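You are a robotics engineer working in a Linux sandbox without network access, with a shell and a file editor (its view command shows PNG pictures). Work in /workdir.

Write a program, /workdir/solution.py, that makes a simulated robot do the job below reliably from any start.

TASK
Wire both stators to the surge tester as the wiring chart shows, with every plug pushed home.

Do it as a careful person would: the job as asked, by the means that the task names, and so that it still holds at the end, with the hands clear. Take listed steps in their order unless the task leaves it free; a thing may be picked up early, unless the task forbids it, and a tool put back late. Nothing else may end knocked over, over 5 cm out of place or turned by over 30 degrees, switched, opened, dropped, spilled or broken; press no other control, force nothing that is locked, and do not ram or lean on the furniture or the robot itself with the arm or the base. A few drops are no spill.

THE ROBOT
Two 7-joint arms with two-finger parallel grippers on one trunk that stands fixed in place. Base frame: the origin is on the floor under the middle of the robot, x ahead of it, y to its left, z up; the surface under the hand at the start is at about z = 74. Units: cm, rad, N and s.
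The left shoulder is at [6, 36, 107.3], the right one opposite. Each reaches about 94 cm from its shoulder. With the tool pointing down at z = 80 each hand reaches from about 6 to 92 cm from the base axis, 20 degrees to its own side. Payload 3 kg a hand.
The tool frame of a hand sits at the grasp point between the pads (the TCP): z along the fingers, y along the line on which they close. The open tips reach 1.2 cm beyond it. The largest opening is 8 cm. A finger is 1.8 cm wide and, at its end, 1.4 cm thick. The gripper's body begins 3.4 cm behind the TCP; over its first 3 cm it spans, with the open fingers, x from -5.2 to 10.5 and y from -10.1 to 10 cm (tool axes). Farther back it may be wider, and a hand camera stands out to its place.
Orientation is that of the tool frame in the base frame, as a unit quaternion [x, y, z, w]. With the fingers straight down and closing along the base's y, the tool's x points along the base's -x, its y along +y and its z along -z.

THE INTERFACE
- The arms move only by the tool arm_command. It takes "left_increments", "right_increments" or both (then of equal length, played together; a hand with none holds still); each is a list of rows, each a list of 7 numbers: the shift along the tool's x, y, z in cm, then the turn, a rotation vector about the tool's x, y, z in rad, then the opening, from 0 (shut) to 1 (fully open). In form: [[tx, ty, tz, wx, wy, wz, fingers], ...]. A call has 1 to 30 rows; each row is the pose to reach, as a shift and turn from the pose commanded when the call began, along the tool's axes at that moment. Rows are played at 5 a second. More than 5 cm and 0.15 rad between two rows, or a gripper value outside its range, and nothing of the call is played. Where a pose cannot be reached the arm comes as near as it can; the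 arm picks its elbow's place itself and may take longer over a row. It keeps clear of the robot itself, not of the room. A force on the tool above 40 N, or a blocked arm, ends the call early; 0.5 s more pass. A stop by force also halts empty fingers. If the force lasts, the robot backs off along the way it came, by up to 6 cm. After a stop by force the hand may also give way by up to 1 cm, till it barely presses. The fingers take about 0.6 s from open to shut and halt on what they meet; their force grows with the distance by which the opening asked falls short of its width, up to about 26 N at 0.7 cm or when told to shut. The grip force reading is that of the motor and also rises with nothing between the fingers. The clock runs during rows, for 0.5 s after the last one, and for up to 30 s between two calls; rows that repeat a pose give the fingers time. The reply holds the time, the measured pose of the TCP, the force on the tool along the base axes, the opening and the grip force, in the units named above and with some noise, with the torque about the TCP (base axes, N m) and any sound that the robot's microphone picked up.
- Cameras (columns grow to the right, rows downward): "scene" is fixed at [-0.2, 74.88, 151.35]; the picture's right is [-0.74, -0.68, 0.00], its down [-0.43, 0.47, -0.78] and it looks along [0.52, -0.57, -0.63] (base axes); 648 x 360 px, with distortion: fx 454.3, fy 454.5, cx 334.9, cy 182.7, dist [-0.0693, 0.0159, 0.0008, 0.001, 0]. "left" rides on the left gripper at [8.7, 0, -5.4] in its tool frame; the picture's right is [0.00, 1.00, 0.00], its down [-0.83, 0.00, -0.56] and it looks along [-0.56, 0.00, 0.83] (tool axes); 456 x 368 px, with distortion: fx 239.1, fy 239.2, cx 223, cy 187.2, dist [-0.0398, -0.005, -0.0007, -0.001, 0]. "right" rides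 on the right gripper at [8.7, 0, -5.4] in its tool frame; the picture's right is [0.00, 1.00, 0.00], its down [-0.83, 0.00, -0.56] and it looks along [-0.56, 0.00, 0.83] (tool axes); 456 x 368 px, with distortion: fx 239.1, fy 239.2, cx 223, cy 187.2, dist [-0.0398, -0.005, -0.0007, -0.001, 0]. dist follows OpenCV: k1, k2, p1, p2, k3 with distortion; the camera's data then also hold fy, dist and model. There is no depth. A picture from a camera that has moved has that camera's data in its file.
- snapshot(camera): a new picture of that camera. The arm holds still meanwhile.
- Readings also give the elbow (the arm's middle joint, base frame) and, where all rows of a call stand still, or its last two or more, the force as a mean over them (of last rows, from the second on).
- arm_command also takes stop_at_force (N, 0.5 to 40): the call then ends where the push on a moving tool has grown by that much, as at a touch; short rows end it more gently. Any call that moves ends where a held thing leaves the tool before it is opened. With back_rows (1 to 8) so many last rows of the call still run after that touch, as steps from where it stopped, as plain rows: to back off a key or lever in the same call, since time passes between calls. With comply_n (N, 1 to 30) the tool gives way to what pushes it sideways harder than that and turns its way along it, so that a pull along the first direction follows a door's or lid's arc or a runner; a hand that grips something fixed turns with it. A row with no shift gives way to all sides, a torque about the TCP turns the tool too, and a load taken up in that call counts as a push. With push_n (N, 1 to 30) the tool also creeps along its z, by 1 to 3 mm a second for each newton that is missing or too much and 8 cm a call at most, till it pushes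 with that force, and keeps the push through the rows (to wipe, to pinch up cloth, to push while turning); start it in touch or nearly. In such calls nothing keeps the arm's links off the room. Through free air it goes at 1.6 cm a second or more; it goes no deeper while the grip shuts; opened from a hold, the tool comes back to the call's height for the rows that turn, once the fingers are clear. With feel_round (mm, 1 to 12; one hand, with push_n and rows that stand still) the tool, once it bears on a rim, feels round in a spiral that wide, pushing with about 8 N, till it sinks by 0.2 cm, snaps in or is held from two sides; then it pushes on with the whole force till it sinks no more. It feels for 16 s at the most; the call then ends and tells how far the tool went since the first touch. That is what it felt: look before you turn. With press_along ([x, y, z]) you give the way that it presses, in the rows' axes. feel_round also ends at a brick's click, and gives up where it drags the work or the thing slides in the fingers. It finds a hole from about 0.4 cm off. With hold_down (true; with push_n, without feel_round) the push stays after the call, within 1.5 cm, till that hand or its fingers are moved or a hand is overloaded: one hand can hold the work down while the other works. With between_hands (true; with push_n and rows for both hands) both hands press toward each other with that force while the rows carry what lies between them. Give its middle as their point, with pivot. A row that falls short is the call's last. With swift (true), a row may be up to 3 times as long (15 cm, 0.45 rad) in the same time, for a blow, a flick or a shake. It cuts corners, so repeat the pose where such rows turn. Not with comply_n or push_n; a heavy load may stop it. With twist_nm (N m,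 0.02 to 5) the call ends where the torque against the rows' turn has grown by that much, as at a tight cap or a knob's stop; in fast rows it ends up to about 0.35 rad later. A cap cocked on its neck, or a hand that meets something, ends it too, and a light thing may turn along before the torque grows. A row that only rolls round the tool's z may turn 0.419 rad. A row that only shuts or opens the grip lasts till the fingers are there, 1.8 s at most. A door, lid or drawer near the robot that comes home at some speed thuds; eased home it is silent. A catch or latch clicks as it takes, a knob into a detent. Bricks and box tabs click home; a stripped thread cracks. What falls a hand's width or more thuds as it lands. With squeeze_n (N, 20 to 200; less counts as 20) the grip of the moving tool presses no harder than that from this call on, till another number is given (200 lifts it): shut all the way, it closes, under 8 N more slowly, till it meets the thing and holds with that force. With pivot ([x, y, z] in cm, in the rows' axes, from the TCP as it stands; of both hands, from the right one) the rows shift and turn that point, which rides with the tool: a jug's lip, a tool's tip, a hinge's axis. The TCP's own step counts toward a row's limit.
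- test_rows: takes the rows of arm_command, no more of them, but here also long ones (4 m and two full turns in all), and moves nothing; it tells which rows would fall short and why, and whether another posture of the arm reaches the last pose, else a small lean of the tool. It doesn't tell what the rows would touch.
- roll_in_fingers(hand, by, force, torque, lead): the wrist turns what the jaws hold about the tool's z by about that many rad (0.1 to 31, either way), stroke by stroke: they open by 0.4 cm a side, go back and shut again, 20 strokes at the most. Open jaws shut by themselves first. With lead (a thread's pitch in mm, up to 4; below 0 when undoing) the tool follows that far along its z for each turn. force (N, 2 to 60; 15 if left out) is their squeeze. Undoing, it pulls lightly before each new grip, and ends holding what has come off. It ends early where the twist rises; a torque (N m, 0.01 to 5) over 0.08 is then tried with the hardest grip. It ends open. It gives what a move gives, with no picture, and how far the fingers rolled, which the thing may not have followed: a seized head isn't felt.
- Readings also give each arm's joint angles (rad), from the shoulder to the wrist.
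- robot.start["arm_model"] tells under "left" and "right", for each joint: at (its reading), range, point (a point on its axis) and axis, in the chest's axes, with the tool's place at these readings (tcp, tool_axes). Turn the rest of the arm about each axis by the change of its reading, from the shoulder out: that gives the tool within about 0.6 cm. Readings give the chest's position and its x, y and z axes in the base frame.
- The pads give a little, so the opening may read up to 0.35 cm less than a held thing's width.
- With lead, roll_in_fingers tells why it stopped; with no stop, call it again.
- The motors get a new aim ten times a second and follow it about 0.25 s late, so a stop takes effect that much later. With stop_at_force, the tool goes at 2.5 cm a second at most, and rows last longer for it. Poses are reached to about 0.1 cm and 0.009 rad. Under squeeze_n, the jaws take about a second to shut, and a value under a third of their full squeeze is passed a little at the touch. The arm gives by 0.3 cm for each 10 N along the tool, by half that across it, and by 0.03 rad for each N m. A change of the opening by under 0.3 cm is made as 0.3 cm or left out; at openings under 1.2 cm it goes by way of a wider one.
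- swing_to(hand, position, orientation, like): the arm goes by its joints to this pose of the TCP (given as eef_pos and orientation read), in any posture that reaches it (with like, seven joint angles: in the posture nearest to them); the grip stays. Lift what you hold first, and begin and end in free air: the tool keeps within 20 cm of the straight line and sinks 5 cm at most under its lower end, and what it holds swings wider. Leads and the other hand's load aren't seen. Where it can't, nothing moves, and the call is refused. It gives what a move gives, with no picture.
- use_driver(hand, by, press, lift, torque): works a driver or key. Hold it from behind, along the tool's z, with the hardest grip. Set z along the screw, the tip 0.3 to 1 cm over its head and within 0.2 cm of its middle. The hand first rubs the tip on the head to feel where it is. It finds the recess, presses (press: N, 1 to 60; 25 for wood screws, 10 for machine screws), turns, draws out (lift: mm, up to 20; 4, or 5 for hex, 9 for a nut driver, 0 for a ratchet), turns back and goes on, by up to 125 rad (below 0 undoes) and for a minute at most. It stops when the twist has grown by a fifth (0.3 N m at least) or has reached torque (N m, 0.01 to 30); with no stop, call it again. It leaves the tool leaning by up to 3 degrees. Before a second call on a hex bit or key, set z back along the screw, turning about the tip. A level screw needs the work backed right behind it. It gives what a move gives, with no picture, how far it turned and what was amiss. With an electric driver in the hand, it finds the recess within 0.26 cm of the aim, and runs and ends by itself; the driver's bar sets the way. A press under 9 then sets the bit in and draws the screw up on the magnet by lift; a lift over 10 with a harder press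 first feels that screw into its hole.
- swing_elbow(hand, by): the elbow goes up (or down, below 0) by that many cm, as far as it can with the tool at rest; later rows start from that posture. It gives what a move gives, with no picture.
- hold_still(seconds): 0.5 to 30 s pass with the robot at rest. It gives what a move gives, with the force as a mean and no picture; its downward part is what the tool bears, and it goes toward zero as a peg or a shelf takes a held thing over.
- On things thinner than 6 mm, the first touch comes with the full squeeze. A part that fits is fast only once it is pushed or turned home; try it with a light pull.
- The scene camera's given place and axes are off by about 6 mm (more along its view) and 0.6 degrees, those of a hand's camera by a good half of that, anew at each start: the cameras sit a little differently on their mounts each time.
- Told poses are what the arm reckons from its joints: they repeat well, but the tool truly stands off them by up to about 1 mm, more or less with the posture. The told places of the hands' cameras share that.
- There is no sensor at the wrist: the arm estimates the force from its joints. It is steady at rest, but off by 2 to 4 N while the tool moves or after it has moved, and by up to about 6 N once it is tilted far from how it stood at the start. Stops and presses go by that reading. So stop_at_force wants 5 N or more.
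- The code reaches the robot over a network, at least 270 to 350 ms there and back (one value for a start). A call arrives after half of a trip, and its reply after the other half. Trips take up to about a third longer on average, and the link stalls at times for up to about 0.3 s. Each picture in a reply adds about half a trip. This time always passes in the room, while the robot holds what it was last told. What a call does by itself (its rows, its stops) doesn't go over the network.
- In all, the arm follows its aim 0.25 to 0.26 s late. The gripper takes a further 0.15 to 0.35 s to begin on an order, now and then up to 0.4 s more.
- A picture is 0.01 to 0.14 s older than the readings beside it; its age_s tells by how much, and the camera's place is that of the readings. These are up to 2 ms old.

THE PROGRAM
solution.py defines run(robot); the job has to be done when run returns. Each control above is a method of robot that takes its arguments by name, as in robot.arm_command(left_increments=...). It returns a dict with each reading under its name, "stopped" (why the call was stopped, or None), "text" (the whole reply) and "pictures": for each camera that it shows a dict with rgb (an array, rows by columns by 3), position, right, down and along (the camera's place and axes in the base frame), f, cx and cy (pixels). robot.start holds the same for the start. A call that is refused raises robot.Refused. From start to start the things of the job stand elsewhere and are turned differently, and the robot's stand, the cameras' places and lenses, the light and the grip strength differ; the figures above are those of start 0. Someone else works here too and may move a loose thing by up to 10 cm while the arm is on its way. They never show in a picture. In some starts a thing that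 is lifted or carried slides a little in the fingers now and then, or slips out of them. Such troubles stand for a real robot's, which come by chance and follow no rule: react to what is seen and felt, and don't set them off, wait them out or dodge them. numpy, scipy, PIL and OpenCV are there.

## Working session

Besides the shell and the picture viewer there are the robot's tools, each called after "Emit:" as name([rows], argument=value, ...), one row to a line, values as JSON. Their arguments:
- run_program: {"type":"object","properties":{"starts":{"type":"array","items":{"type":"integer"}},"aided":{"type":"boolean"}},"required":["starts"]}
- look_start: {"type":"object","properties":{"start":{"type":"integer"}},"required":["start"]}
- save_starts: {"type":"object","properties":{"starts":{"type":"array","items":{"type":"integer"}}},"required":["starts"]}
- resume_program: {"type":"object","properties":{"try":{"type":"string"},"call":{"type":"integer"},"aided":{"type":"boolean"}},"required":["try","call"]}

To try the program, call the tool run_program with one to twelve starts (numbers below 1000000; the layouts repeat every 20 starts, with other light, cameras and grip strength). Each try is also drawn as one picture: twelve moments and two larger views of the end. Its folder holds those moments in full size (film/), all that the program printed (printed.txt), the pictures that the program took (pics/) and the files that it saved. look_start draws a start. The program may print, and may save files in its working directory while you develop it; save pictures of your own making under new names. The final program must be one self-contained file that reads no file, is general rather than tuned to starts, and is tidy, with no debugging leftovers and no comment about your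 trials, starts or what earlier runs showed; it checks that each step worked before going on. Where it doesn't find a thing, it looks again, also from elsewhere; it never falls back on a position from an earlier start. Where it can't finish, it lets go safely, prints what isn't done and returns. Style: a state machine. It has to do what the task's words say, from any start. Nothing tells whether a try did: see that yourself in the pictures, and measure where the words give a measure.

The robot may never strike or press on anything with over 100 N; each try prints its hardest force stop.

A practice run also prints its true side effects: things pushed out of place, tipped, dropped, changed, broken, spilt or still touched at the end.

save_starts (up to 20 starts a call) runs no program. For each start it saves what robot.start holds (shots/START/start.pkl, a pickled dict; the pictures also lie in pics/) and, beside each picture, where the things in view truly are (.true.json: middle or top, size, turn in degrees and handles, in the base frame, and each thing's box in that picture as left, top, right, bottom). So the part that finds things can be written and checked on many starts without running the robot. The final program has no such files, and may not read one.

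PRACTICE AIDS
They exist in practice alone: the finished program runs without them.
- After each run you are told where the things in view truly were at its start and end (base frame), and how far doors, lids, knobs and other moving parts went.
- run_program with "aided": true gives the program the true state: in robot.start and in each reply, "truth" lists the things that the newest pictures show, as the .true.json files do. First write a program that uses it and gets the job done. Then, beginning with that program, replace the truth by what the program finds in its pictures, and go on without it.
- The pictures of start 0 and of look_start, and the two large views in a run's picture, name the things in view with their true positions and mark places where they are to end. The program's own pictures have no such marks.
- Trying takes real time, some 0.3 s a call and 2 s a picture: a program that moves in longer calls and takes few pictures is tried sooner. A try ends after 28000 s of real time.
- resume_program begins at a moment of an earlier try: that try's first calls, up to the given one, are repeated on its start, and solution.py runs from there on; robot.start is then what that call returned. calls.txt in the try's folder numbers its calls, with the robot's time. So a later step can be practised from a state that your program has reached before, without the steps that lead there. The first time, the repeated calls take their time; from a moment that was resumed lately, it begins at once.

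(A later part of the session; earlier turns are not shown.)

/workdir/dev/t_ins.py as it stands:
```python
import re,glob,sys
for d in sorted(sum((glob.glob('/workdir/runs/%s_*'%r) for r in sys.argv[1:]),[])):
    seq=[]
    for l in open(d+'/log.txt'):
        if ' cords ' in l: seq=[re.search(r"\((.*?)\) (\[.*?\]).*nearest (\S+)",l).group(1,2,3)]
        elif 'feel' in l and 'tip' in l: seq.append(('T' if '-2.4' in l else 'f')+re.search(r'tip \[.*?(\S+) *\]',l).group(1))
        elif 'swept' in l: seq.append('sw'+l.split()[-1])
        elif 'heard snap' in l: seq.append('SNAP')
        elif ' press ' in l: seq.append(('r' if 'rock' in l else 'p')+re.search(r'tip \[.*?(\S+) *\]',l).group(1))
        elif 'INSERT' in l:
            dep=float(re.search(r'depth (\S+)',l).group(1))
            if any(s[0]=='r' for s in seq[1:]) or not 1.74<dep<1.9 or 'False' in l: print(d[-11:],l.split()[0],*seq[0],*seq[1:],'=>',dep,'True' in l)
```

```bash
cd /workdir; for d in runs/033_*; do echo $d $(stat -c '%y' $d/log.txt | cut -c12-19) $(stat -c '%y' $d/film.png | cut -c12-19) $(stat -c '%y' $d/pics/$(ls $d/pics | head -1) | cut -c12-19); done; echo; awk '$1>=262 && $1<=310' runs/033_start61/log.txt | grep -E "cords|feel|press|snap|INSERT|swept" | cut -c1-120; echo; awk '$1>=740 && $1<=775' runs/033_start63/log.txt | grep -v " pic " | cut -c1-330 | head -24; timeout 20 python3 dev/t_ins.py 033 | grep -v "=> 0\.[0-9]* False\|=> -0" | cut -c5-175 | grep -v "^start63" | head -70
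```

```text
runs/033_start61 16:08:32 00:00:00 00:00:00
runs/033_start62 16:38:13 00:00:00 00:00:00
runs/033_start63 16:00:29 00:00:00 00:00:00
runs/033_start64 16:06:37 00:00:00 00:00:00
runs/033_start65 16:15:06 00:00:00 00:00:00
runs/033_start66 16:08:53 00:00:00 00:00:00
runs/033_start67 16:13:55 00:00:00 00:00:00
runs/033_start71 16:03:21 00:00:00 00:00:00
runs/033_start74 16:04:20 00:00:00 00:00:00
runs/033_start76 16:46:04 00:00:00 00:00:00
runs/033_start77 16:18:29 00:00:00 00:00:00
runs/033_start78 16:12:37 00:00:00 00:00:00

265 587    cords right ('tester', 2) [58.94 -4.28 79.05] 59 nearest 2.20
267 593    feel right [-0.  -0.  -2.4] True at [60.13 -4.24 83.47] F [-0.2 -2.2 -0.2] tip [ 1.32 -0.03 -0.11] None
272 601    feel right [-0.  -0.  -1.9] True at [58.86 -4.21 82.7 ] F [ 0.  -1.5 -4.1] tip [ 0.07  0.   -0.77] None
273 604    press 12  tip [ 0.12  0.04 -1.13] F [-0.8 -3.8 11.2]
274 606    press 23  tip [ 0.13  0.03 -1.33] F [-0.3 -3.3 22. ]
275 608    heard snap
275 608    press 23 rock tip [ 0.03  0.03 -1.85] F [ 2.2 -3.  21.9]
276 610    press 23  tip [ 0.02  0.02 -1.85] F [ 2.3 -3.1 21.8]
277 612    INSERT (2, 1, 'yellow') miss [0. 0. 0.] depth 1.85 True F [5.4 1.1 3.8] None
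285 640    cords left ('fixture', 1) [51.25  1.46 79.97] 436 nearest 0.00
287 646    feel left [-0.  -0.  -2.4] True at [49.72  0.6  84.1 ] F [-0.9 -0.1  1.8] tip [-1.12 -0.87 -0.07] None
295 664    swept 2
297 669    feel left [-0.  -0.  -1.9] True at [50.94  1.5  83.39] F [ 0.7 -0.6 -1.8] tip [ 0.13  0.05 -0.71] None
298 671    press 12  tip [ 0.1   0.04 -1.24] F [-0.6  2.6  9.4]
299 674    heard snap
299 674    press 23  tip [ 0.12  0.03 -1.71] F [-0.7  0.6 17.9]
300 676    press 23  tip [ 0.12  0.02 -1.8 ] F [-0.9  1.4 21.4]
301 678    INSERT (2, 1, 'yellow') miss [0. 0. 0.] depth 1.80 True F [ 3.  -1.8  3.3] None

740 1640    grip right 0 -> 1.12 40.1 [ 60.52  -2.18 101.6 ] F [-0.8  0.8 -1.1]
741 1640    held right [-0.12  0.02  0.93] ax[-0.42 -0.    0.91] s0.63 w 1.12  ('centre', array([ 60.91,  -2.02, 100.35]), 'tilt 6', None)
741 1640 STATE take_stock (7, 7, 'green')
742 1642 STATE bring_down (7, 7, 'green')
744 1650 STATE plug_in (7, 7, 'green')
746 1652    row tester [7] [ 0.02 -0.    0.    0.  ]
747 1655    SHORT right [0.08 0.03 0.84] 0 deg goal [ 62.59 -28.74  85.47] [-2.625, -0.386, 2.868, 2.37, 0.623, -0.026, -3.489] : row 4 (row 4: the arm would meet the other arm; short by 0.8 cm and 0.0 rad) left joints
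748 1655    row tester [7] [0.   0.01 0.   0.  ]
748 1655    cords right ('tester', 7) [ 63.67 -28.75  79.07] 67 nearest 2.20
749 1656    SHORT right [-2.   -0.    0.88] 0 deg goal [ 64.75 -28.73  85.31] [-2.632, -0.389, 2.873, 2.367, 0.623, -0.028, -3.492] : row 1 (row 1: the arm would meet the other arm; short by 0.7 cm and 0.0 rad) right joint
750 1658    feel right [-0.  -0.  -2.4] False at [ 62.74 -28.75  86.2 ] F [-2.1  1.4  0.4] tip [-0.64 -0.01  2.93] None
750 1658    touched False [-0.12  0.02  0.93] ax[-0.42 -0.    0.91] s0.63
750 1658    FAILURE a plug would not go in
750 1658 STATE take_stock (7, 7, 'green')
751 1659 STATE bring_down (7, 7, 'green')
751 1659 STATE let_hang (7, 7, 'green')
754 1667    grip right 7 -> 6.98 0.0 [ 58.03  -1.93 103.28] F [-0.4  1.2 -0.5]
755 1670 STATE take_hanging (7, 7, 'green')
757 1672    hanging [ 59.4  -1.3 101. ] ax[ 0.18  0.23 -0.96] s0.97 ('centre', array([ 59.47,  -1.21, 100.61]), None)
759 1674    hanging [ 59.42  -1.31 100.98] ax[ 0.18  0.23 -0.96] s0.97 ('centre', array([ 59.49,  -1.22, 100.6 ]), None)
761 1677    hanging [ 59.46  -1.39 101.  ] ax[ 0.18  0.24 -0.95] s0.77 ('centre', array([ 59.53,  -1.29, 100.62]), None)
761 1677    located [ 59.56  -1.3  100.88] ax[ 0.16  0.22 -0.96] s0.84 ('centre', array([ 59.62,  -1.21, 100.5 ]), 'tilt 16', None)
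763 1680    hanging [ 59.64  -1.32 101.1 ] ax[ 0.17  0.21 -0.96] s0.80 ('centre', array([ 59.71,  -1.24, 100.72]), None)
764 1683    grip right 0 -> 1.12 40.1 [ 59.72  -3.07 101.66] F [ 0.6  0.  -0.5]
start61 277 'tester', 2 [58.94 -4.28 79.05] 2.20 T-0.11 f-0.77 p-1.13 p-1.33 SNAP r-1.85 p-1.85 => 1.85 True
start61 406 'tester', 3 [59.03 -8.08 78.95] 1.80 T-0.12 f-0.82 p-1.15 p-1.23 SNAP r-1.84 p-1.85 => 1.85 True
start61 509 'tester', 4 [ 58.94 -11.88  79.05] 0.00 T-0.12 sw2 f-0.74 p-1.1 p-1.19 SNAP r-1.84 p-1.84 => 1.84 True
start61 795 'fixture', 7 [ 51.   -22.55  80.08] 1.17 T-0.24 sw2 f-0.37 p-1.12 p-1.37 SNAP r-1.8 p-1.81 => 1.81 True
start62 262 'tester', 2 [58.57  0.07 79.09] 1.06 T-0.26 sw2 f-0.58 p-1.1 p-1.19 SNAP r-1.79 p-1.79 => 1.79 True
start62 281 'fixture', 1 [50.33  5.12 79.94] 1.70 T-0.17 f-0.55 p-1.22 p-1.55 => 1.55 False
start62 483 'tester', 4 [58.78 -7.56 79.09] 0.14 T-0.11 sw2 f-0.51 p-1.2 p-1.55 => 1.55 False
start62 686 'tester', 6 [ 58.97 -15.13  79.09] 2.20 T-0.14 f-0.06 p-1.03 p-1.38 SNAP r-1.82 p-1.82 => 1.82 True
start62 708 'fixture', 3 [50.33 -2.47 79.94] 0.00 T-0.01 sw2 T-0.72 p-1.31 p-1.59 => 1.59 False
start62 727 'fixture', 3 [50.33 -2.47 79.94] 0.20 T-0.01 sw2.5 T-1.18 p-1.32 SNAP p-1.64 p-1.64 => 1.64 False
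start62 750 'fixture', 3 [50.33 -2.47 79.94] 0.10 T-0.07 sw3.5 T-1.1 p-1.15 p-1.33 r-1.39 r-1.48 r-1.52 => 1.52 False
start62 769 'fixture', 3 [50.33 -2.47 79.94] 0.10 T-0.03 sw4.5 T-1.12 p-1.3 SNAP p-1.62 p-1.62 => 1.62 False
start62 789 'fixture', 3 [50.33 -2.47 79.94] 0.10 T-0. sw4.5 T-1.13 p-1.35 p-1.63 => 1.63 False
start62 812 'fixture', 3 [50.33 -2.47 79.94] 0.22 T-0.02 sw4.5 f-0.56 p-1.26 SNAP p-1.59 p-1.59 => 1.59 False
start62 832 'fixture', 3 [50.33 -2.47 79.94] 0.10 T-0. sw4.5 T-0.76 p-1.29 p-1.61 => 1.61 False
start62 851 'fixture', 3 [50.33 -2.47 79.94] 0.20 T0. sw4.5 T0.24 p-0.95 p-1.62 => 1.62 False
start64 361 'tester', 2 [64.04  5.63 79.07] 1.60 T-0.22 f-0.53 p-1.12 p-1.35 SNAP r-1.83 p-1.83 => 1.83 True
start64 562 'tester', 5 [64.03 -5.68 78.94] 2.20 T-0.16 f-0.46 p-1.08 p-1.13 r-1.29 r-1.34 r-1.34 r-1.34 r-1.37 r-1.39 r-1.39 r-1.39 => 1.39 False
start64 661 'tester', 6 [64.03 -9.53 79.07] 2.40 T-0.15 f-0.58 p-1.12 p-1.36 SNAP r-1.85 p-1.85 => 1.85 True
start65 704 'fixture', 3 [60.39  2.49 79.97] 0.28 T-0.08 sw2 f-0.75 p-1.24 p-1.57 => 1.57 False
start65 722 'fixture', 3 [60.39  2.49 79.97] 0.36 T-0. sw2.5 T-0.8 p-1.3 p-1.61 => 1.61 False
start66 260 'tester', 2 [57.74  6.23 79.13] 2.30 T-0.26 f-0.52 p-0.97 p-1.22 SNAP r-1.82 p-1.82 => 1.82 True
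start66 283 'fixture', 1 [49.95 12.1  79.86] 0.00 T-0.13 sw2 f-0.12 p-0.93 p-1.55 => 1.55 False
start66 302 'fixture', 1 [49.94 12.11 79.86] 0.00 T-0.01 sw2.5 f-0.06 p-1.13 p-1.57 => 1.57 False
start67 797 'tester', 7 [68.97 -9.09 78.88] 1.12 T0.27 T0.31 sw2 f-0.54 p-1.11 p-1.3 r-1.32 r-1.43 SNAP r-1.84 p-1.85 => 1.85 True
start74 94 'tester', 0 [69.41 13.93 79.01] 2.20 T0.21 f-0.81 p-1.14 p-1.37 SNAP r-1.91 p-1.91 => 1.91 True
start74 634 'tester', 5 [68.49 -4.95 78.91] 0.10 T-0.17 sw2 f-0.55 p-1.06 p-1.15 SNAP r-1.82 p-1.82 => 1.82 True
start76 325 'fixture', 1 [56.56 -0.38 79.95] 1.00 T-0.02 sw2 f-0.81 p-1.23 p-1.58 => 1.58 False
start76 499 'tester', 4 [ 64.64 -12.65  79.12] 0.00 T0.05 sw2 f-1.13 p-1.32 p-1.61 => 1.61 False
start76 616 'tester', 5 [ 64.74 -16.29  78.96] 2.12 T-0.19 f-0.56 p-1.03 p-1.18 SNAP r-1.85 p-1.85 => 1.85 True
start76 831 'tester', 6 [ 64.85 -20.27  79.12] 0.20 T-0.02 sw2 T-0.56 p-0.95 p-1.1 r-1.11 r-1.11 r-1.56 => 1.56 False
start76 920 'tester', 6 [ 64.84 -20.29  79.12] 0.20 T0.02 sw2 f-0.56 p-1.3 p-1.58 => 1.58 False
start76 941 'tester', 6 [ 64.81 -20.29  79.12] 0.20 T-0.02 sw2.5 f-0.5 p-1.22 p-1.53 => 1.53 False
start76 958 'tester', 6 [ 64.81 -20.29  79.12] 0.20 T0.02 sw3.5 f-0.79 p-1.33 p-1.56 => 1.56 False
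start77 132 'fixture', 0 [60.33  3.87 79.96] 1.17 T0.04 sw2 f-0.52 p-1.32 p-1.63 SNAP => 1.63 False
start77 150 'fixture', 0 [60.32  3.88 79.96] 1.70 T0.02 sw2.5 f-0.15 p-1.3 p-1.61 => 1.61 False
start77 427 'tester', 3 [68.41 -9.11 78.96] 2.10 T-0.1 f-0.83 p-1.11 SNAP p-1.89 p-1.9 => 1.9 True
start78 343 'fixture', 1 [50.01  5.26 79.82] 1.30 T0.16 f-0.65 p-1.1 p-1.33 r-1.57 => 1.57 False
start78 363 'fixture', 1 [50.    5.27 79.82] 0.10 T0.02 sw2.5 f-0.09 p-0.97 p-1.2 SNAP r-1.86 p-1.87 => 1.87 True
start78 610 'tester', 5 [ 58.22 -11.17  78.8 ] 1.14 T-0.19 sw2 f-0.55 p-1.11 p-1.38 SNAP r-1.85 p-1.85 => 1.85 True
start78 749 'fixture', 3 [50.06 -2.45 79.82] 0.30 T0.01 sw2 f-0.14 p-0.97 p-1.4 SNAP r-1.83 p-1.83 => 1.83 True
```

```bash
cd /workdir/dev; ls parts parts_028; wc -l parts/*; cat parts/70_job.py
```

```text
parts:
10_head.py
20_camera.py
30_sockets.py
35_chart.py
40_plugs.py
50_grasps.py
60_arms.py
70_job.py

parts_028:
10_head.py
20_camera.py
30_sockets.py
35_chart.py
40_plugs.py
50_grasps.py
60_arms.py
70_job.py
   47 parts/10_head.py
   59 parts/20_camera.py
   97 parts/30_sockets.py
   80 parts/35_chart.py
  290 parts/40_plugs.py
  122 parts/50_grasps.py
  163 parts/60_arms.py
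  694 parts/70_job.py
 1552 total


# ---------------------------------------------------------------- the job

LEAN = 26
UPRIGHT = pointing(180, LEAN)
# Where a hand holds a plug for plugging in, in the tool's axes.
HELD = Plug([-0.1, 0, 1.0], UPRIGHT.T @ axes_along(-UP, heading(0)))
HAND_OVER = np.array([58.0, 0.0, 100.3])
LEAD_DROP = 38.7
HOVER = np.array([-0.8, 0.0, 2.2])
# How deep the pin goes when the plug is home, and at least when the plug's body rests on a cord.
HOME_DEPTH, CORD_DEPTH = 1.83, 1.49
# The hand's shifts along x, push by push, for a plug that sticks on its way in.
SWAYS = (0, -0.3, 0.3, 0.24, -0.24, -0.3, 0.3, 0.24, -0.24)
# Places to look for leads from, counted from the middle of the tester's row with y toward the hand's own side.
LOOKOUTS = ((-6, 24, 100), (-16, 24, 91), (0, 25, 91), (-8, 38, 94), (6, 26, 102), (-18, 17, 100))
PARKING = (-12, 32, 108)
# Spots round a socket that lie on its deck, with x toward the deck's wider side.
DECK_SPOTS = ((1.35, 0), (1.1, 0.8), (1.1, -0.8), (0.5, 1.1), (0.5, -1.1), (-0.9, 0.8), (-0.9, -0.8), (-1.15, 0))
MOST_FAILURES = 20


class GiveUp(Exception):
    """The job can't go on."""


def plugging_pose(held, tip):
    """The tool's pose that stands a held plug upright with its tip at a place."""
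    axes = turn(np.cross(UPRIGHT @ held.axis, -UP)) @ UPRIGHT
    return tip - axes @ held.tip, axes


def sits_near(held, shift, degrees):
    """Whether a plug sits in the fingers about where it is wanted."""
    return np.abs(held.middle - HELD.middle).max() < shift and held.axis @ HELD.axis > np.cos(np.radians(degrees))


def ends_of(link):
    return [("tester", link[0]), ("fixture", link[1])]


class Job:
    """The state machine: each state is a method that returns the next one.

    A link is a line of the chart: tester socket, fixture socket and colour. lifter is the hand that holds a plug as it
    lay; held tells for each hand that holds a plug upright how it sits there, or None if it must be taken anew."""

    def __init__(self, robot):
        self.arms = Arms(robot)
        self.rows, self.white, self.overview = {}, {}, {}
        self.chart, self.wiring = None, []
        self.filled = {}
        self.link, self.lifter, self.held = None, None, {}
        self.failures, self.missed = 0, []

    def run(self, state):
        while state:
            try:
                state = state()
            except (Interrupted, ValueError) as reason:
                self.note_failure(reason, weight=4)
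                state = self.take_stock if self.wiring else self.survey

    def note_failure(self, reason, weight=1):
        self.failures += weight
        if self.failures > MOST_FAILURES:
            raise GiveUp(str(reason))

    # ------------------------------------------------------------ what is known

    @property
    def to_do(self):
        return [link for link in self.wiring if not all(end in self.filled for end in ends_of(link))]

    @property
    def colour(self):
        return self.link[2]

    @property
    def holder(self):
        return self.lifter or next(iter(self.held))

    def socket(self, hand, end):
        return socket_places(end[0], self.rows[hand][end[0]])[end[1]]

    def beside(self, hand, offset):
        """A place counted from the middle of the tester's row, with y toward the hand's own side."""
        return np.r_[self.rows[hand]["tester"][:2], 0] + np.multiply(offset, (1, SIDE[hand], 1))

    def over_leads(self, hand, lookout=LOOKOUTS[0]):
        return self.beside(hand, lookout), pointing(-90 * SIDE[hand], 28)

    def obstacles(self, hand):
        return Obstacles(self.rows[hand], self.chart, self.filled)

    def park(self):
        """Take both empty hands up and to their sides, and bring the arms back into an easy posture."""
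        self.arms.move(**{hand: [self.over_leads(hand, PARKING)] for hand in HANDS})
        for hand in HANDS:
            self.arms.unwind(hand, self.over_leads(hand, PARKING))

    def holds(self, hand):
        return self.arms.opening[hand] == 0 and self.arms.width(hand) > 0.15

    def take_stock(self):
        """Choose the next step by what the hands still hold."""
        self.arms.wait(0.5)
        self.held = {hand: plug for hand, plug in self.held.items() if self.holds(hand)}
        if self.lifter and not self.holds(self.lifter):
            self.lifter = None
        holders = [hand for hand in HANDS if hand in self.held or hand == self.lifter]
        for hand in HANDS:
            if self.holds(hand) and hand not in holders:
                self.arms.grip(hand, 2.4)
        if self.link and any(end in self.filled for end in ends_of(self.link)):
            return self.plug_in if any(self.held.values()) else self.unplug
        if len(holders) == 2:
            return self.hand_over if self.lifter else self.bring_down
        return self.hang_up if holders else self.choose_lead

    # ------------------------------------------------------------ getting to know the bench

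    def survey(self):
        for hand in HANDS:
            self.arms.opening[hand] = 8
            self.arms.move(**{OTHER[hand]: [(np.array([46, -42 * SIDE[hand], 112]), pointing(90 * SIDE[hand], 28))]})
            self.measure_rows(hand)
        return self.study_chart

    def measure_rows(self, hand):
        """Find both rows of sockets with a hand's camera, and from several sides learn how the camera sits."""
        side = SIDE[hand]
        for place in ((52, -3, 104), (60, -10, 104), (46, 8, 106), (64, 10, 108), (46, -16, 106)):
            self.arms.move(**{hand: [(np.array(place, float), pointing(-170 * side, 30))]})
            view = self.arms.look(hand)
            found = {row: search_row(view, row) for row in SOCKETS}
            if min(fit for _, fit in found.values()) > 0.74:
                break
        else:
            raise Interrupted("the sockets were not found")
        rows = {row: pose for row, (pose, _) in found.items()}
        middle, sightings = (rows["tester"][:3] + rows["fixture"][:3]) / 2 * (1, 1, 0), []
        stations = [None, ((-5, 7, 89), 180, 30), ((-5, -7, 89), 180, 30), ((-3, 0, 95), 135, 52), ((0, 3, 94), 80, 10),
                    ((0, 0, 93), 25, 10)]
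        for station in stations:
            if station:
                offset, yaw, lean = station
                self.arms.move(**{hand: [(middle + np.multiply(offset, (1, side, 1)), pointing(-yaw * side, lean))]})
                view = self.arms.look(hand)
            sightings += [(view, row, find_rings(view, row, rows[row], 1.1)) for row in SOCKETS]
            self.arms.mount_error[hand], rows, misfit = calibrate(sightings, rows)
        self.arms.move(**{hand: [(middle + (0, 8 * side, 104), pointing(-60 * side, 20))]})
        if misfit > 0.6 or sum(len(rings) for _, _, rings in sightings) < 30:
            raise Interrupted("the sockets could not be measured")
        self.rows[hand], self.white[hand] = rows, white_level(sightings[0][0], rows["tester"])

    def study_chart(self):
        for offset, lean in (((-2, 33, 106), 68), ((0, 27, 104), 76), ((-6, 38, 112), 60), ((0, 12, 112), 60)):
            self.arms.move(left=[(self.beside("left", offset), pointing(180, lean))], right=[self.over_leads("right")])
            view = self.arms.look("left")
            self.chart, fit = find_chart(view, self.white["left"])
            self.wiring = read_chart(view, self.white["left"], self.chart) if fit > 0.45 else []
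            if self.wiring:
                return self.choose_lead
        raise Interrupted("the chart could not be read")

    # ------------------------------------------------------------ taking a lead from the table

    def lying_plugs(self, view, colour, centre, half):
        obstacles = self.obstacles(view.hand)
        return [plug for plug in find_lying(view, self.white[view.hand], colour, centre, half)
                if not obstacles.hides(plug.middle, view)]

    def plan_grasp(self, view, colour, plug):
        hand = view.hand
        return plan_grasp(view, self.white[hand], colour, plug, self.obstacles(hand), self.beside(hand, (-2, 36, TABLE_Z)), self.missed)

    def options(self, view):
        """The ways to take one of the wanted leads in a picture: cost, link and grasp.

        The chart's order costs least, but of leads that cross, the one on top goes first."""
        links = {link[2]: link for link in reversed(self.to_do)}
        found = [(colour, grasp, *free_part(view, self.white[view.hand], colour, plug)) for colour in links
                 for plug in self.lying_plugs(view, colour, view.at_height(view.centre, TABLE_Z), 32)
                 if (grasp := self.plan_grasp(view, colour, plug))]
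        for colour, grasp, length, crossing in found:
            rank = min(self.to_do.index(links[name]) for name, _, _, others in found if colour in others)
            covered = max(free for name, _, free, _ in found if name in crossing) - length
            doubt = max(0.7 - grasp.plug.support, 0)
            yield 1.5 * rank + 0.3 * grasp.cost + 0.5 * covered + 60 * doubt, links[colour], grasp

    def choose_lead(self):
        self.arms.rise(94)
        if self.arms.pop_heard or not self.to_do:
            return self.inspect
        self.link = next((link for link in self.to_do if any(end in self.filled for end in ends_of(link))), None)
        if self.link:
            return self.unplug
        self.arms.opening = {hand: 0.5 for hand in HANDS}
        self.park()
        options = []
        for looks, lookout in enumerate(LOOKOUTS):
            self.arms.move(**{hand: [self.over_leads(hand, lookout)] for hand in HANDS})
            views = {hand: self.arms.look(hand) for hand in HANDS}
            self.overview = self.overview if looks else views
            options += [option for view in views.values() for option in self.options(view)]
            if any(grasp.cost < 3 + looks and grasp.plug.support > 0.6 - 0.06 * looks for _, _, grasp in options):
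                break
        if not options:
            raise GiveUp("no lead was found")
        _, self.link, grasp = min(options, key=lambda option: option[0])
        return lambda: self.pick_up(grasp)

    def pick_up(self, planned):
        hand, (position, axes) = planned.hand, planned.pose
        self.arms.opening[hand] = planned.opening
        height = 6 + 0.7 * np.linalg.norm(position - planned.plug.middle) * (planned.part == "cord")
        self.arms.move(**{hand: [(np.r_[position[:2], 94], axes), (position + height * UP, axes)]})
        view = self.arms.look(hand)
        plugs = self.lying_plugs(view, self.colour, planned.plug.middle, 4)
        plug = min(plugs, key=lambda plug: np.linalg.norm(plug.middle - planned.plug.middle), default=None)
        grasp = plug and np.linalg.norm(plug.middle - planned.plug.middle) < 1.8 and self.plan_grasp(view, self.colour, plug)
        if grasp:
            self.reach_for(grasp)
            if grasp.part == "face":
                return lambda: self.push_back(grasp)
            self.arms.grip(hand, 0)
            if self.holds(hand) and grasp.fits(self.arms.width(hand)):
                self.lifter = hand if grasp.part == "plug" else None
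                return self.hang_up if self.lifter else lambda: self.draw_back(grasp)
            self.arms.grip(hand, grasp.opening)
        self.missed.append(grasp or planned)
        self.note_failure("a lead could not be picked up")
        return self.choose_lead

    def reach_for(self, grasp):
        """Lower the fingers to a grasp from just over it. If the hand must turn far for that, it does so higher up."""
        hand, (position, axes) = grasp.hand, grasp.pose
        if angle_between(self.arms.pose(hand)[1], axes) > 0.6:
            self.arms.rise(94, [hand])
            self.arms.move(**{hand: [(np.r_[position[:2], 94], axes)]})
        self.arms.opening[hand] = grasp.opening
        self.arms.move(step=2, **{hand: [(position + 5 * UP, axes), (position + 1.8 * UP, axes)]})
        self.arms.creep(hand, [grasp.pose], 10, 0.3)

    def push_back(self, grasp):
        """Push a plug back from beside its neighbour, with the shut fingers just over its pin."""
        position, axes = grasp.pose
        self.arms.creep(grasp.hand, [(position + grasp.shift, axes)], 10)
        self.missed.append(grasp)
        self.note_failure("a plug could not be brought into the open")
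        return self.choose_lead

    def draw_back(self, grasp):
        """Draw a cord back along the table, so that its plug comes away from what it lay against."""
        position, axes = self.arms.pose(grasp.hand)
        end = position + grasp.shift
        self.arms.creep(grasp.hand, [(position + 1.2 * UP, axes), (end + 1.2 * UP, axes), (end + 0.6 * UP, axes)], 10)
        self.arms.grip(grasp.hand, 1.3)
        self.missed.append(grasp)
        self.note_failure("a plug could not be brought into the open")
        return self.choose_lead

    def lay_down(self):
        """Lay the held lead out along the emptiest strip of the table on its hand's side."""
        hand = self.holder
        view, yaw = self.overview[hand], -90 * SIDE[hand]
        leads = any_lead(view.rgb, self.white[hand])
        x = min(range(-18, 1, 3), key=lambda x: view.sample(level_grid(self.beside(hand, (x, 32, TABLE_Z)), 4, 12, 0.2), leads).sum())
        path = [(self.beside(hand, (x, y, z)), pointing(yaw, lean)) for y, z, lean in ((20, 125, -40), (44, 118, -20), (37, 97, 0), (26, 81, 0))]
        self.arms.move(step=3, **{hand: path, OTHER[hand]: [self.over_leads(OTHER[hand])]})
        self.arms.feel(hand, -5 * UP, 6, 0.25)
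        self.arms.grip(hand, 7)
        self.lifter, self.held = None, {}
        return self.choose_lead

    # ------------------------------------------------------------ getting both plugs upright into the hands

    def hang_up(self):
        """Raise the held end of the lead until the other plug hangs free in front of the other hand."""
        holder = self.holder
        taker, side = OTHER[holder], SIDE[holder]
        position, axes = self.arms.pose(holder)
        self.arms.opening[taker] = 7
        self.arms.rise(94, [taker])
        if self.lifter:
            top = HAND_OVER + (0, 2 * side, LEAD_DROP)
            outward = np.r_[min(position[0], 70), position[1], 0] + 4 * axes[:, 0] * (1, 1, 0)
            path = [(top, pointing(-90 * side, -80))]
            if position[2] < 110:
                path[:0] = [(position + 8 * UP, axes), (outward + 102 * UP, axes), (outward + 122 * UP, pointing(-90 * side, -40))]
            near = HAND_OVER + (0, side, 0)
< truncated lines 323-445 >
...5 * side, -0.74], [1, side, 0])
        self.arms.move(step=3, **{
            holder: [(at(*place), UPRIGHT) for place in ((-4, -5, 10), (-5, -6, 17), (-3, -7, 20), (0, -7, 22), (0, -5, 25), (0, -2, 31))],
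            giver: [(at(0, 9, 32.7), raised), (at(0, 13, 20), raised), (at(-2, 13, 14), raised), (at(-6, 10, 11.2), rolling),
                    (at(-7, 6, 8.3), lowered), (at(-5, 4, 4.3), lowered)]})
        self.arms.grip(giver, 7)
        self.lifter = None
        return lambda: self.take_hanging(giver, at(0, 1, 1))

    def bring_down(self):
        """Bring the two hands, each with its plug, side by side, feeling whether the cord has caught on one of them."""
        def at(y, **heights):
            return {hand: [(HAND_OVER + (0, y * SIDE[hand], z), UPRIGHT)] for hand, z in heights.items()}

        lower, upper = sorted(HANDS, key=lambda hand: self.arms.pose(hand)[0][2])
        if self.arms.pose(upper)[0][2] > 115:
            self.arms.move(step=3, **at(8.5, **{lower: 2, upper: 18}))
            try:
                self.arms.move(step=0.5, guard=8, **at(12.5, **{lower: 6, upper: 8}))
            except Touched:
                self.note_failure("the cord caught on a hand")
                self.held = {hand: None for hand in HANDS}
        return self.plug_in if all(self.held.values()) else self.let_hang

    def let_hang(self):
        """A hand whose plug sits badly goes beneath the other one and lets the plug hang, to take it anew."""
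        hand = next(hand for hand in HANDS if self.held[hand] is None)
        holder, side = OTHER[hand], SIDE[hand]

        def at(x, y, z):
            return HAND_OVER + (x, y * side, z), UPRIGHT

        self.arms.rise(94)
        self.arms.move(step=3, **{hand: [at(0, 11.5, 7), at(0, 8.5, 2), at(0, 2, 3)], holder: [at(0, -11.5, 7), at(0, -8.5, 18), at(0, -2, 31)]})
        self.arms.grip(hand, 7)
        del self.held[hand]
        self.arms.move(step=3, **{hand: [at(-3, 2, 1), at(-4, 6, 1), at(-11, 6, 4)]})
        return lambda: self.take_hanging(hand, HAND_OVER + UP)

    # ------------------------------------------------------------ plugging in

    def hand_for(self, end):
        """The hand that serves an end of the lead, so that the hands needn't cross and the slack falls outward."""
        tester, fixture = (self.socket("left", end) for end in ends_of(self.link))
        leftward = tester[1] - fixture[1]
        if abs(leftward) < 3:
            leftward = self.rows["left"]["tester"][1] - tester[1]
        hand = "left" if leftward > 0 else "right"
        reaches = min(spare_reach(hand, *plugging_pose(HELD, tester + rise * UP)) for rise in (-HOME_DEPTH, 12)) > 2
        return hand if reaches == (end[0] == "tester") else OTHER[hand]

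    def approach(self, hand, end, height, step):
        """Bring a hand's plug over a socket. The other hand, if it holds the lead too, keeps to its own side."""
        socket = self.socket(hand, end)
        places = {hand: socket + HOVER * (1, 1, 0) + height * UP, OTHER[hand]: socket + (-2, -23 * SIDE[hand], 11)}
        self.arms.move(step=step, **{hand: [plugging_pose(plug, places[hand])] for hand, plug in self.held.items()})

    def plug_in(self):
        end = next(end for end in ends_of(self.link) if end not in self.filled)
        hand = self.hand_for(end) if len(self.held) == 2 else self.holder
        self.approach(hand, end, 12, 3.5)
        self.follow_row(self.arms.look(hand), end[0], anywhere=True)
        self.approach(hand, end, HOVER[2], 3)
        if not self.push_home(hand, end):
            self.note_failure("a plug would not go in")
            self.held[hand] = None
            return self.take_stock
        self.filled[end] = self.colour
        self.arms.grip(hand, 2.4)
        del self.held[hand]
        if self.link not in self.to_do:
            self.link, self.failures = None, 0
        return lambda: self.withdraw(hand, self.arms.pose(hand))

    def withdraw(self, hand, start, tries=0):
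        """Draw the empty hand up from among the cords and take it aside, feeling whether a loop has caught on it."""
        (position, axes), side = start, SIDE[hand]
        path = [(position + way, axes) for way in (-4 * axes[:, 2], (-10, 3 * side, 23), (-9, 22 * side, 25))]
        if self.arms.creep(hand, path[1:] if tries else path, 9, 1.6):
            return self.take_stock
        self.note_failure("a cord caught on a hand")
        self.slip_out(hand, position[2] + 5, tries)
        return lambda: self.withdraw(hand, start, tries + 1)

    def slip_out(self, hand, lowest, tries):
        """Feel which way a caught loop pulls, go that way to slacken it, and back the fingers out of it."""
        self.arms.shift(hand, 0.5 * UP, 0.25)
        self.arms.wait(0.5)
        position, pull = self.arms.pose(hand)[0], self.arms.force(hand) * (1, 1, 0)
        way = turn(0.8 * np.sin(2.4 * tries) * UP) @ pull / max(np.linalg.norm(pull), 5)
        axes = turn(np.cross(UPRIGHT[:, 2], unit(0.7 * way - UP))) @ UPRIGHT
        self.arms.shift(hand, -0.8 * UP, 0.4)
        self.arms.creep(hand, [(np.r_[position[:2], max(position[2] - 2.5, lowest)] + 5 * way, axes)], 9, 1)
        self.arms.creep(hand, [(self.arms.pose(hand)[0] - 9 * axes[:, 2], axes)], 9, 1)

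    def follow_row(self, view, row, anywhere=False):
        """Put a row's pose right by its empty rings in a picture. With anywhere, also if it has been moved far."""
        def sighted(pose):
            rings = find_rings(view, row, pose, 1.0, 0.85)
            return pose, {k: view.at_height(pixel, pose[2]) for k, pixel in rings.items() if (row, k) not in self.filled}

        known = self.rows[view.hand][row].copy()
        pose, rings = sighted(known)
        if anywhere and len(rings) < sum((row, k) not in self.filled for k in range(8)):
            elsewhere, others = sighted(search_row(view, row)[0] * (1, 1, 0, 1) + known * (0, 0, 1, 0))
            if len(others) > max(len(rings), 3) and np.linalg.norm(elsewhere - known) > 1:
                pose, rings = elsewhere, others
        if rings:
            change = fit_row(row, pose, rings) - known
            for hand in HANDS if np.linalg.norm(change) > 0.25 else [view.hand]:
                self.rows[hand][row] = self.rows[hand][row] + change

    def tip(self, hand):
        return self.held[hand].carried_by(*self.arms.pose(hand)).tip

    def aim(self, hand, place):
        """Stand the held plug upright with its tip over a place, as nearly as the arm can."""
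        for _ in range(3):
            self.arms.move(step=1, **{hand: [plugging_pose(self.held[hand], place)]})
            if np.linalg.norm((self.tip(hand) - place)[:2]) < 0.06:
                break

    def survey_socket(self, hand, end):
        """From just over a socket: its place, and the points round it at which cords show."""
        view = self.arms.look(hand)
        self.follow_row(view, end[0])
        socket = self.socket(hand, end)
        return socket, cords_around(view, self.white[hand], socket, ring_tint(*end))

    def touch_deck(self, hand, end, cords):
        """Learn how the plug sits in the fingers by touching the deck with its pin, at a free spot by the socket."""
        socket = self.socket(hand, end)
        facing = turn((self.rows[hand][end[0]][3] + (0 if end[0] == "tester" else np.pi)) * UP)
        spots = sorted((socket + facing @ (*spot, 0) for spot in DECK_SPOTS), key=lambda spot: -min(distance_to(cords, spot), 0.7))
        rises = []
        for spot in (spots[0], next(spot for spot in spots if np.linalg.norm(spot - spots[0]) > 1.3)):
            if rises:
                self.arms.shift(hand, UP, 0.5)
            self.arms.move(step=1, **{hand: [plugging_pose(self.held[hand], spot + max(1.0, self.tip(hand)[2] - spot[2] - 1) * UP)]})
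            if not self.arms.feel(hand, -2.4 * UP, 6, 0.14):
                return False
            rises.append(self.tip(hand)[2] - socket[2])
            if rises[-1] < 0.22:
                break
        held = self.held[hand]
        slid = Plug(held.middle + min(rises) * held.axis, held.axes)
        seen = self.measure_held(self.arms.look(hand), slid, socket[2] + rises[-1] - min(rises))
        likely = seen and np.linalg.norm(seen.tip - slid.tip) < 0.35
        self.held[hand] = seen if seen and seen.support > (0.55 if likely else 0.72) else slid
        self.arms.shift(hand, 0.9 * UP, 0.5)
        return sits_near(self.held[hand], 0.95, 12)

    def sweep(self, hand, end, reach):
        """Set the pin down between the cords on a socket and push them off by leading it round, just over the deck.

        Before and behind the row, where no plug stands in the way, it also goes far out to the sides."""
        (row, index), socket = end, self.socket(hand, end)
        left, right = (1.15 if (row, index + step) in self.filled else min(reach, 2.2) for step in (-1, 1))
        back, wide = min(reach, 2.4), min(reach, 3.5) * (reach > 2)
        ring = [(reach, 0), (reach, max(wide, left)), (reach, left), (-back, left), (-back, max(wide, left)),
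                (-back, -max(wide, right)), (-back, -right), (reach, -right), (reach, -max(wide, right)), (reach, 0), (0, 0)]
        facing = turn(self.rows[hand][row][3] * UP)
        self.arms.shift(hand, 2.8 * UP, 0.7)
        self.arms.move(step=1, **{hand: [plugging_pose(self.held[hand], socket + height * UP) for height in (3.7, 0.7)]})
        self.aim(hand, socket + 0.14 * UP)
        self.arms.creep(hand, [plugging_pose(self.held[hand], socket + facing @ (*way, 0.14)) for way in ring], 7, 0.55)
        self.arms.shift(hand, 0.6 * UP, 0.5)

    def insert(self, hand, place):
        """Lower the pin at a place and push, but not on a cord. Tells how deep it went and whether it is home."""
        def push(force, seconds, sway=0):
            self.arms.press(hand, force, seconds, sway * heading(0))
            return place[2] - self.tip(hand)[2], self.arms.heard("snap")

        self.aim(hand, place + 0.6 * UP)
        self.arms.feel(hand, -1.9 * UP, 7, 0.14)
        depth, snapped = push(12, 1.2)
        for sway in SWAYS:
            if 0.5 < depth < CORD_DEPTH and not snapped:
                depth, snapped = push(23, 1 if sway else 1.6, sway)
        if snapped:
            depth, _ = push(23, 1.6)
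        self.arms.ease(hand)
        return depth, snapped and abs(depth - HOME_DEPTH) < 0.09

    def push_home(self, hand, end):
        """Put the held plug into the socket beneath it and push it home. Tells whether that worked."""
        offsets = ((0, 0), (0, 0), (-0.22, 0), (0.22, 0), (0, 0.2), (0, -0.2), (-0.42, 0), (0.42, 0))
        misses, reach = 0, 0
        for _ in offsets:
            socket, cords = self.survey_socket(hand, end)
            if not self.touch_deck(hand, end, cords):
                return False
            if reach or distance_to(cords, socket) < 1.25:
                self.sweep(hand, end, max(reach, 2))
            depth, home = self.insert(hand, socket + (*offsets[misses], 0))
            if home:
                return True
            self.pull_out(hand, depth + 1.6)
            self.arms.move(step=1, **{hand: [plugging_pose(self.held[hand], socket + HOVER)]})
            if depth > 0.5:
                reach = min(max(reach + 1, 2.5), 4.5)
            else:
                misses += 1
        return False

    def pull_out(self, hand, by):
        heard_before = self.arms.pop_heard
        self.arms.shift(hand, by * UP, 0.5)
        self.arms.pop_heard = heard_before

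    def unplug(self):
        """Pull the lead's one plugged end out again, to take its other end anew."""
        end = next(end for end in ends_of(self.link) if end in self.filled)
        hand = OTHER[self.holder] if self.held else self.hand_for(end)
        side, socket = SIDE[hand], self.socket(hand, end)
        position, axes = plugging_pose(HELD, socket - HOME_DEPTH * UP)
        self.arms.opening[hand] = 2.4
        self.arms.rise(94)
        self.arms.move(step=3, **{OTHER[hand]: [plugging_pose(HELD, socket + (-2, -23 * side, 11))]})
        self.arms.move(step=3, **{hand: [(position + (-8, 3 * side, 16), axes), (position - 6 * axes[:, 2], axes)]})
        self.arms.creep(hand, [(position, axes)], 8)
        self.arms.grip(hand, 0)
        if not 1.02 < self.arms.width(hand) < 1.7:
            self.arms.grip(hand, 2.4)
            self.arms.shift(hand, -6 * axes[:, 2], 2)
            raise Interrupted("a plug could not be pulled out")
        self.pull_out(hand, 4)
        del self.filled[end]
        held = self.arms.width(hand) <= 1.21 and self.measure_held(self.arms.look(hand), HELD)
        self.held[hand] = held if held and sits_near(held, 0.45, 7) else None
        self.arms.rise(94)
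        return self.take_stock

    # ------------------------------------------------------------ checking

    def inspect(self):
        """Look the sockets over from four sides, and count those that don't hold their plugs as still to do."""
        views = []
        self.park()
        for hand in HANDS:
            self.arms.opening[hand] = 7
            for offset, yaw in (((-9, 6, 103), 0), ((0, 6, 103), -180)):
                self.arms.move(**{hand: [(self.beside(hand, offset), pointing(yaw * SIDE[hand], 0))]})
                views.append(self.arms.look(hand))
            self.arms.move(**{hand: [self.over_leads(hand, PARKING)]})
        empty = {(row, k) for view in views for row, pose in self.rows[view.hand].items()
                 for k in find_rings(view, row, pose, 0.6, 0.82)}
        for end, colour in list(self.filled.items()):
            shown = max(plug_shown(view, self.white[view.hand], colour, self.socket(view.hand, end)) for view in views)
            if end in empty or shown < 0.5:
                del self.filled[end]
                self.note_failure("a plug has come out")
        self.arms.pop_heard = False
        return self.choose_lead if self.to_do else None

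    def let_go(self):
        """Set what the hands still hold down on the tester, and take them clear of it."""
        holders = [hand for hand in HANDS if self.holds(hand)]
        places = {hand: self.beside(hand, (-1, 11, 94) if hand in holders else PARKING) for hand in HANDS}
        with suppress(Interrupted):
            self.arms.move(step=2, guard=12, **{hand: [(place, UPRIGHT)] for hand, place in places.items()})
        for hand in holders:
            with suppress(Interrupted):
                self.arms.feel(hand, -12 * UP, 6, 0.4)
            with suppress(Interrupted):
                self.arms.grip(hand, 7)
                self.arms.feel(hand, 20 * UP, 9, 1)


def run(robot):
    job = Job(robot)
    try:
        job.run(job.survey)
    except GiveUp as reason:
        if job.wiring:
            job.let_go()
        left = [f"{SOCKETS['tester'][k]} to {SOCKETS['fixture'][j]}" for k, j, _ in job.to_do]
        print(f"Not wired: {', '.join(left) or 'any of the leads'}, because {reason}.")
```

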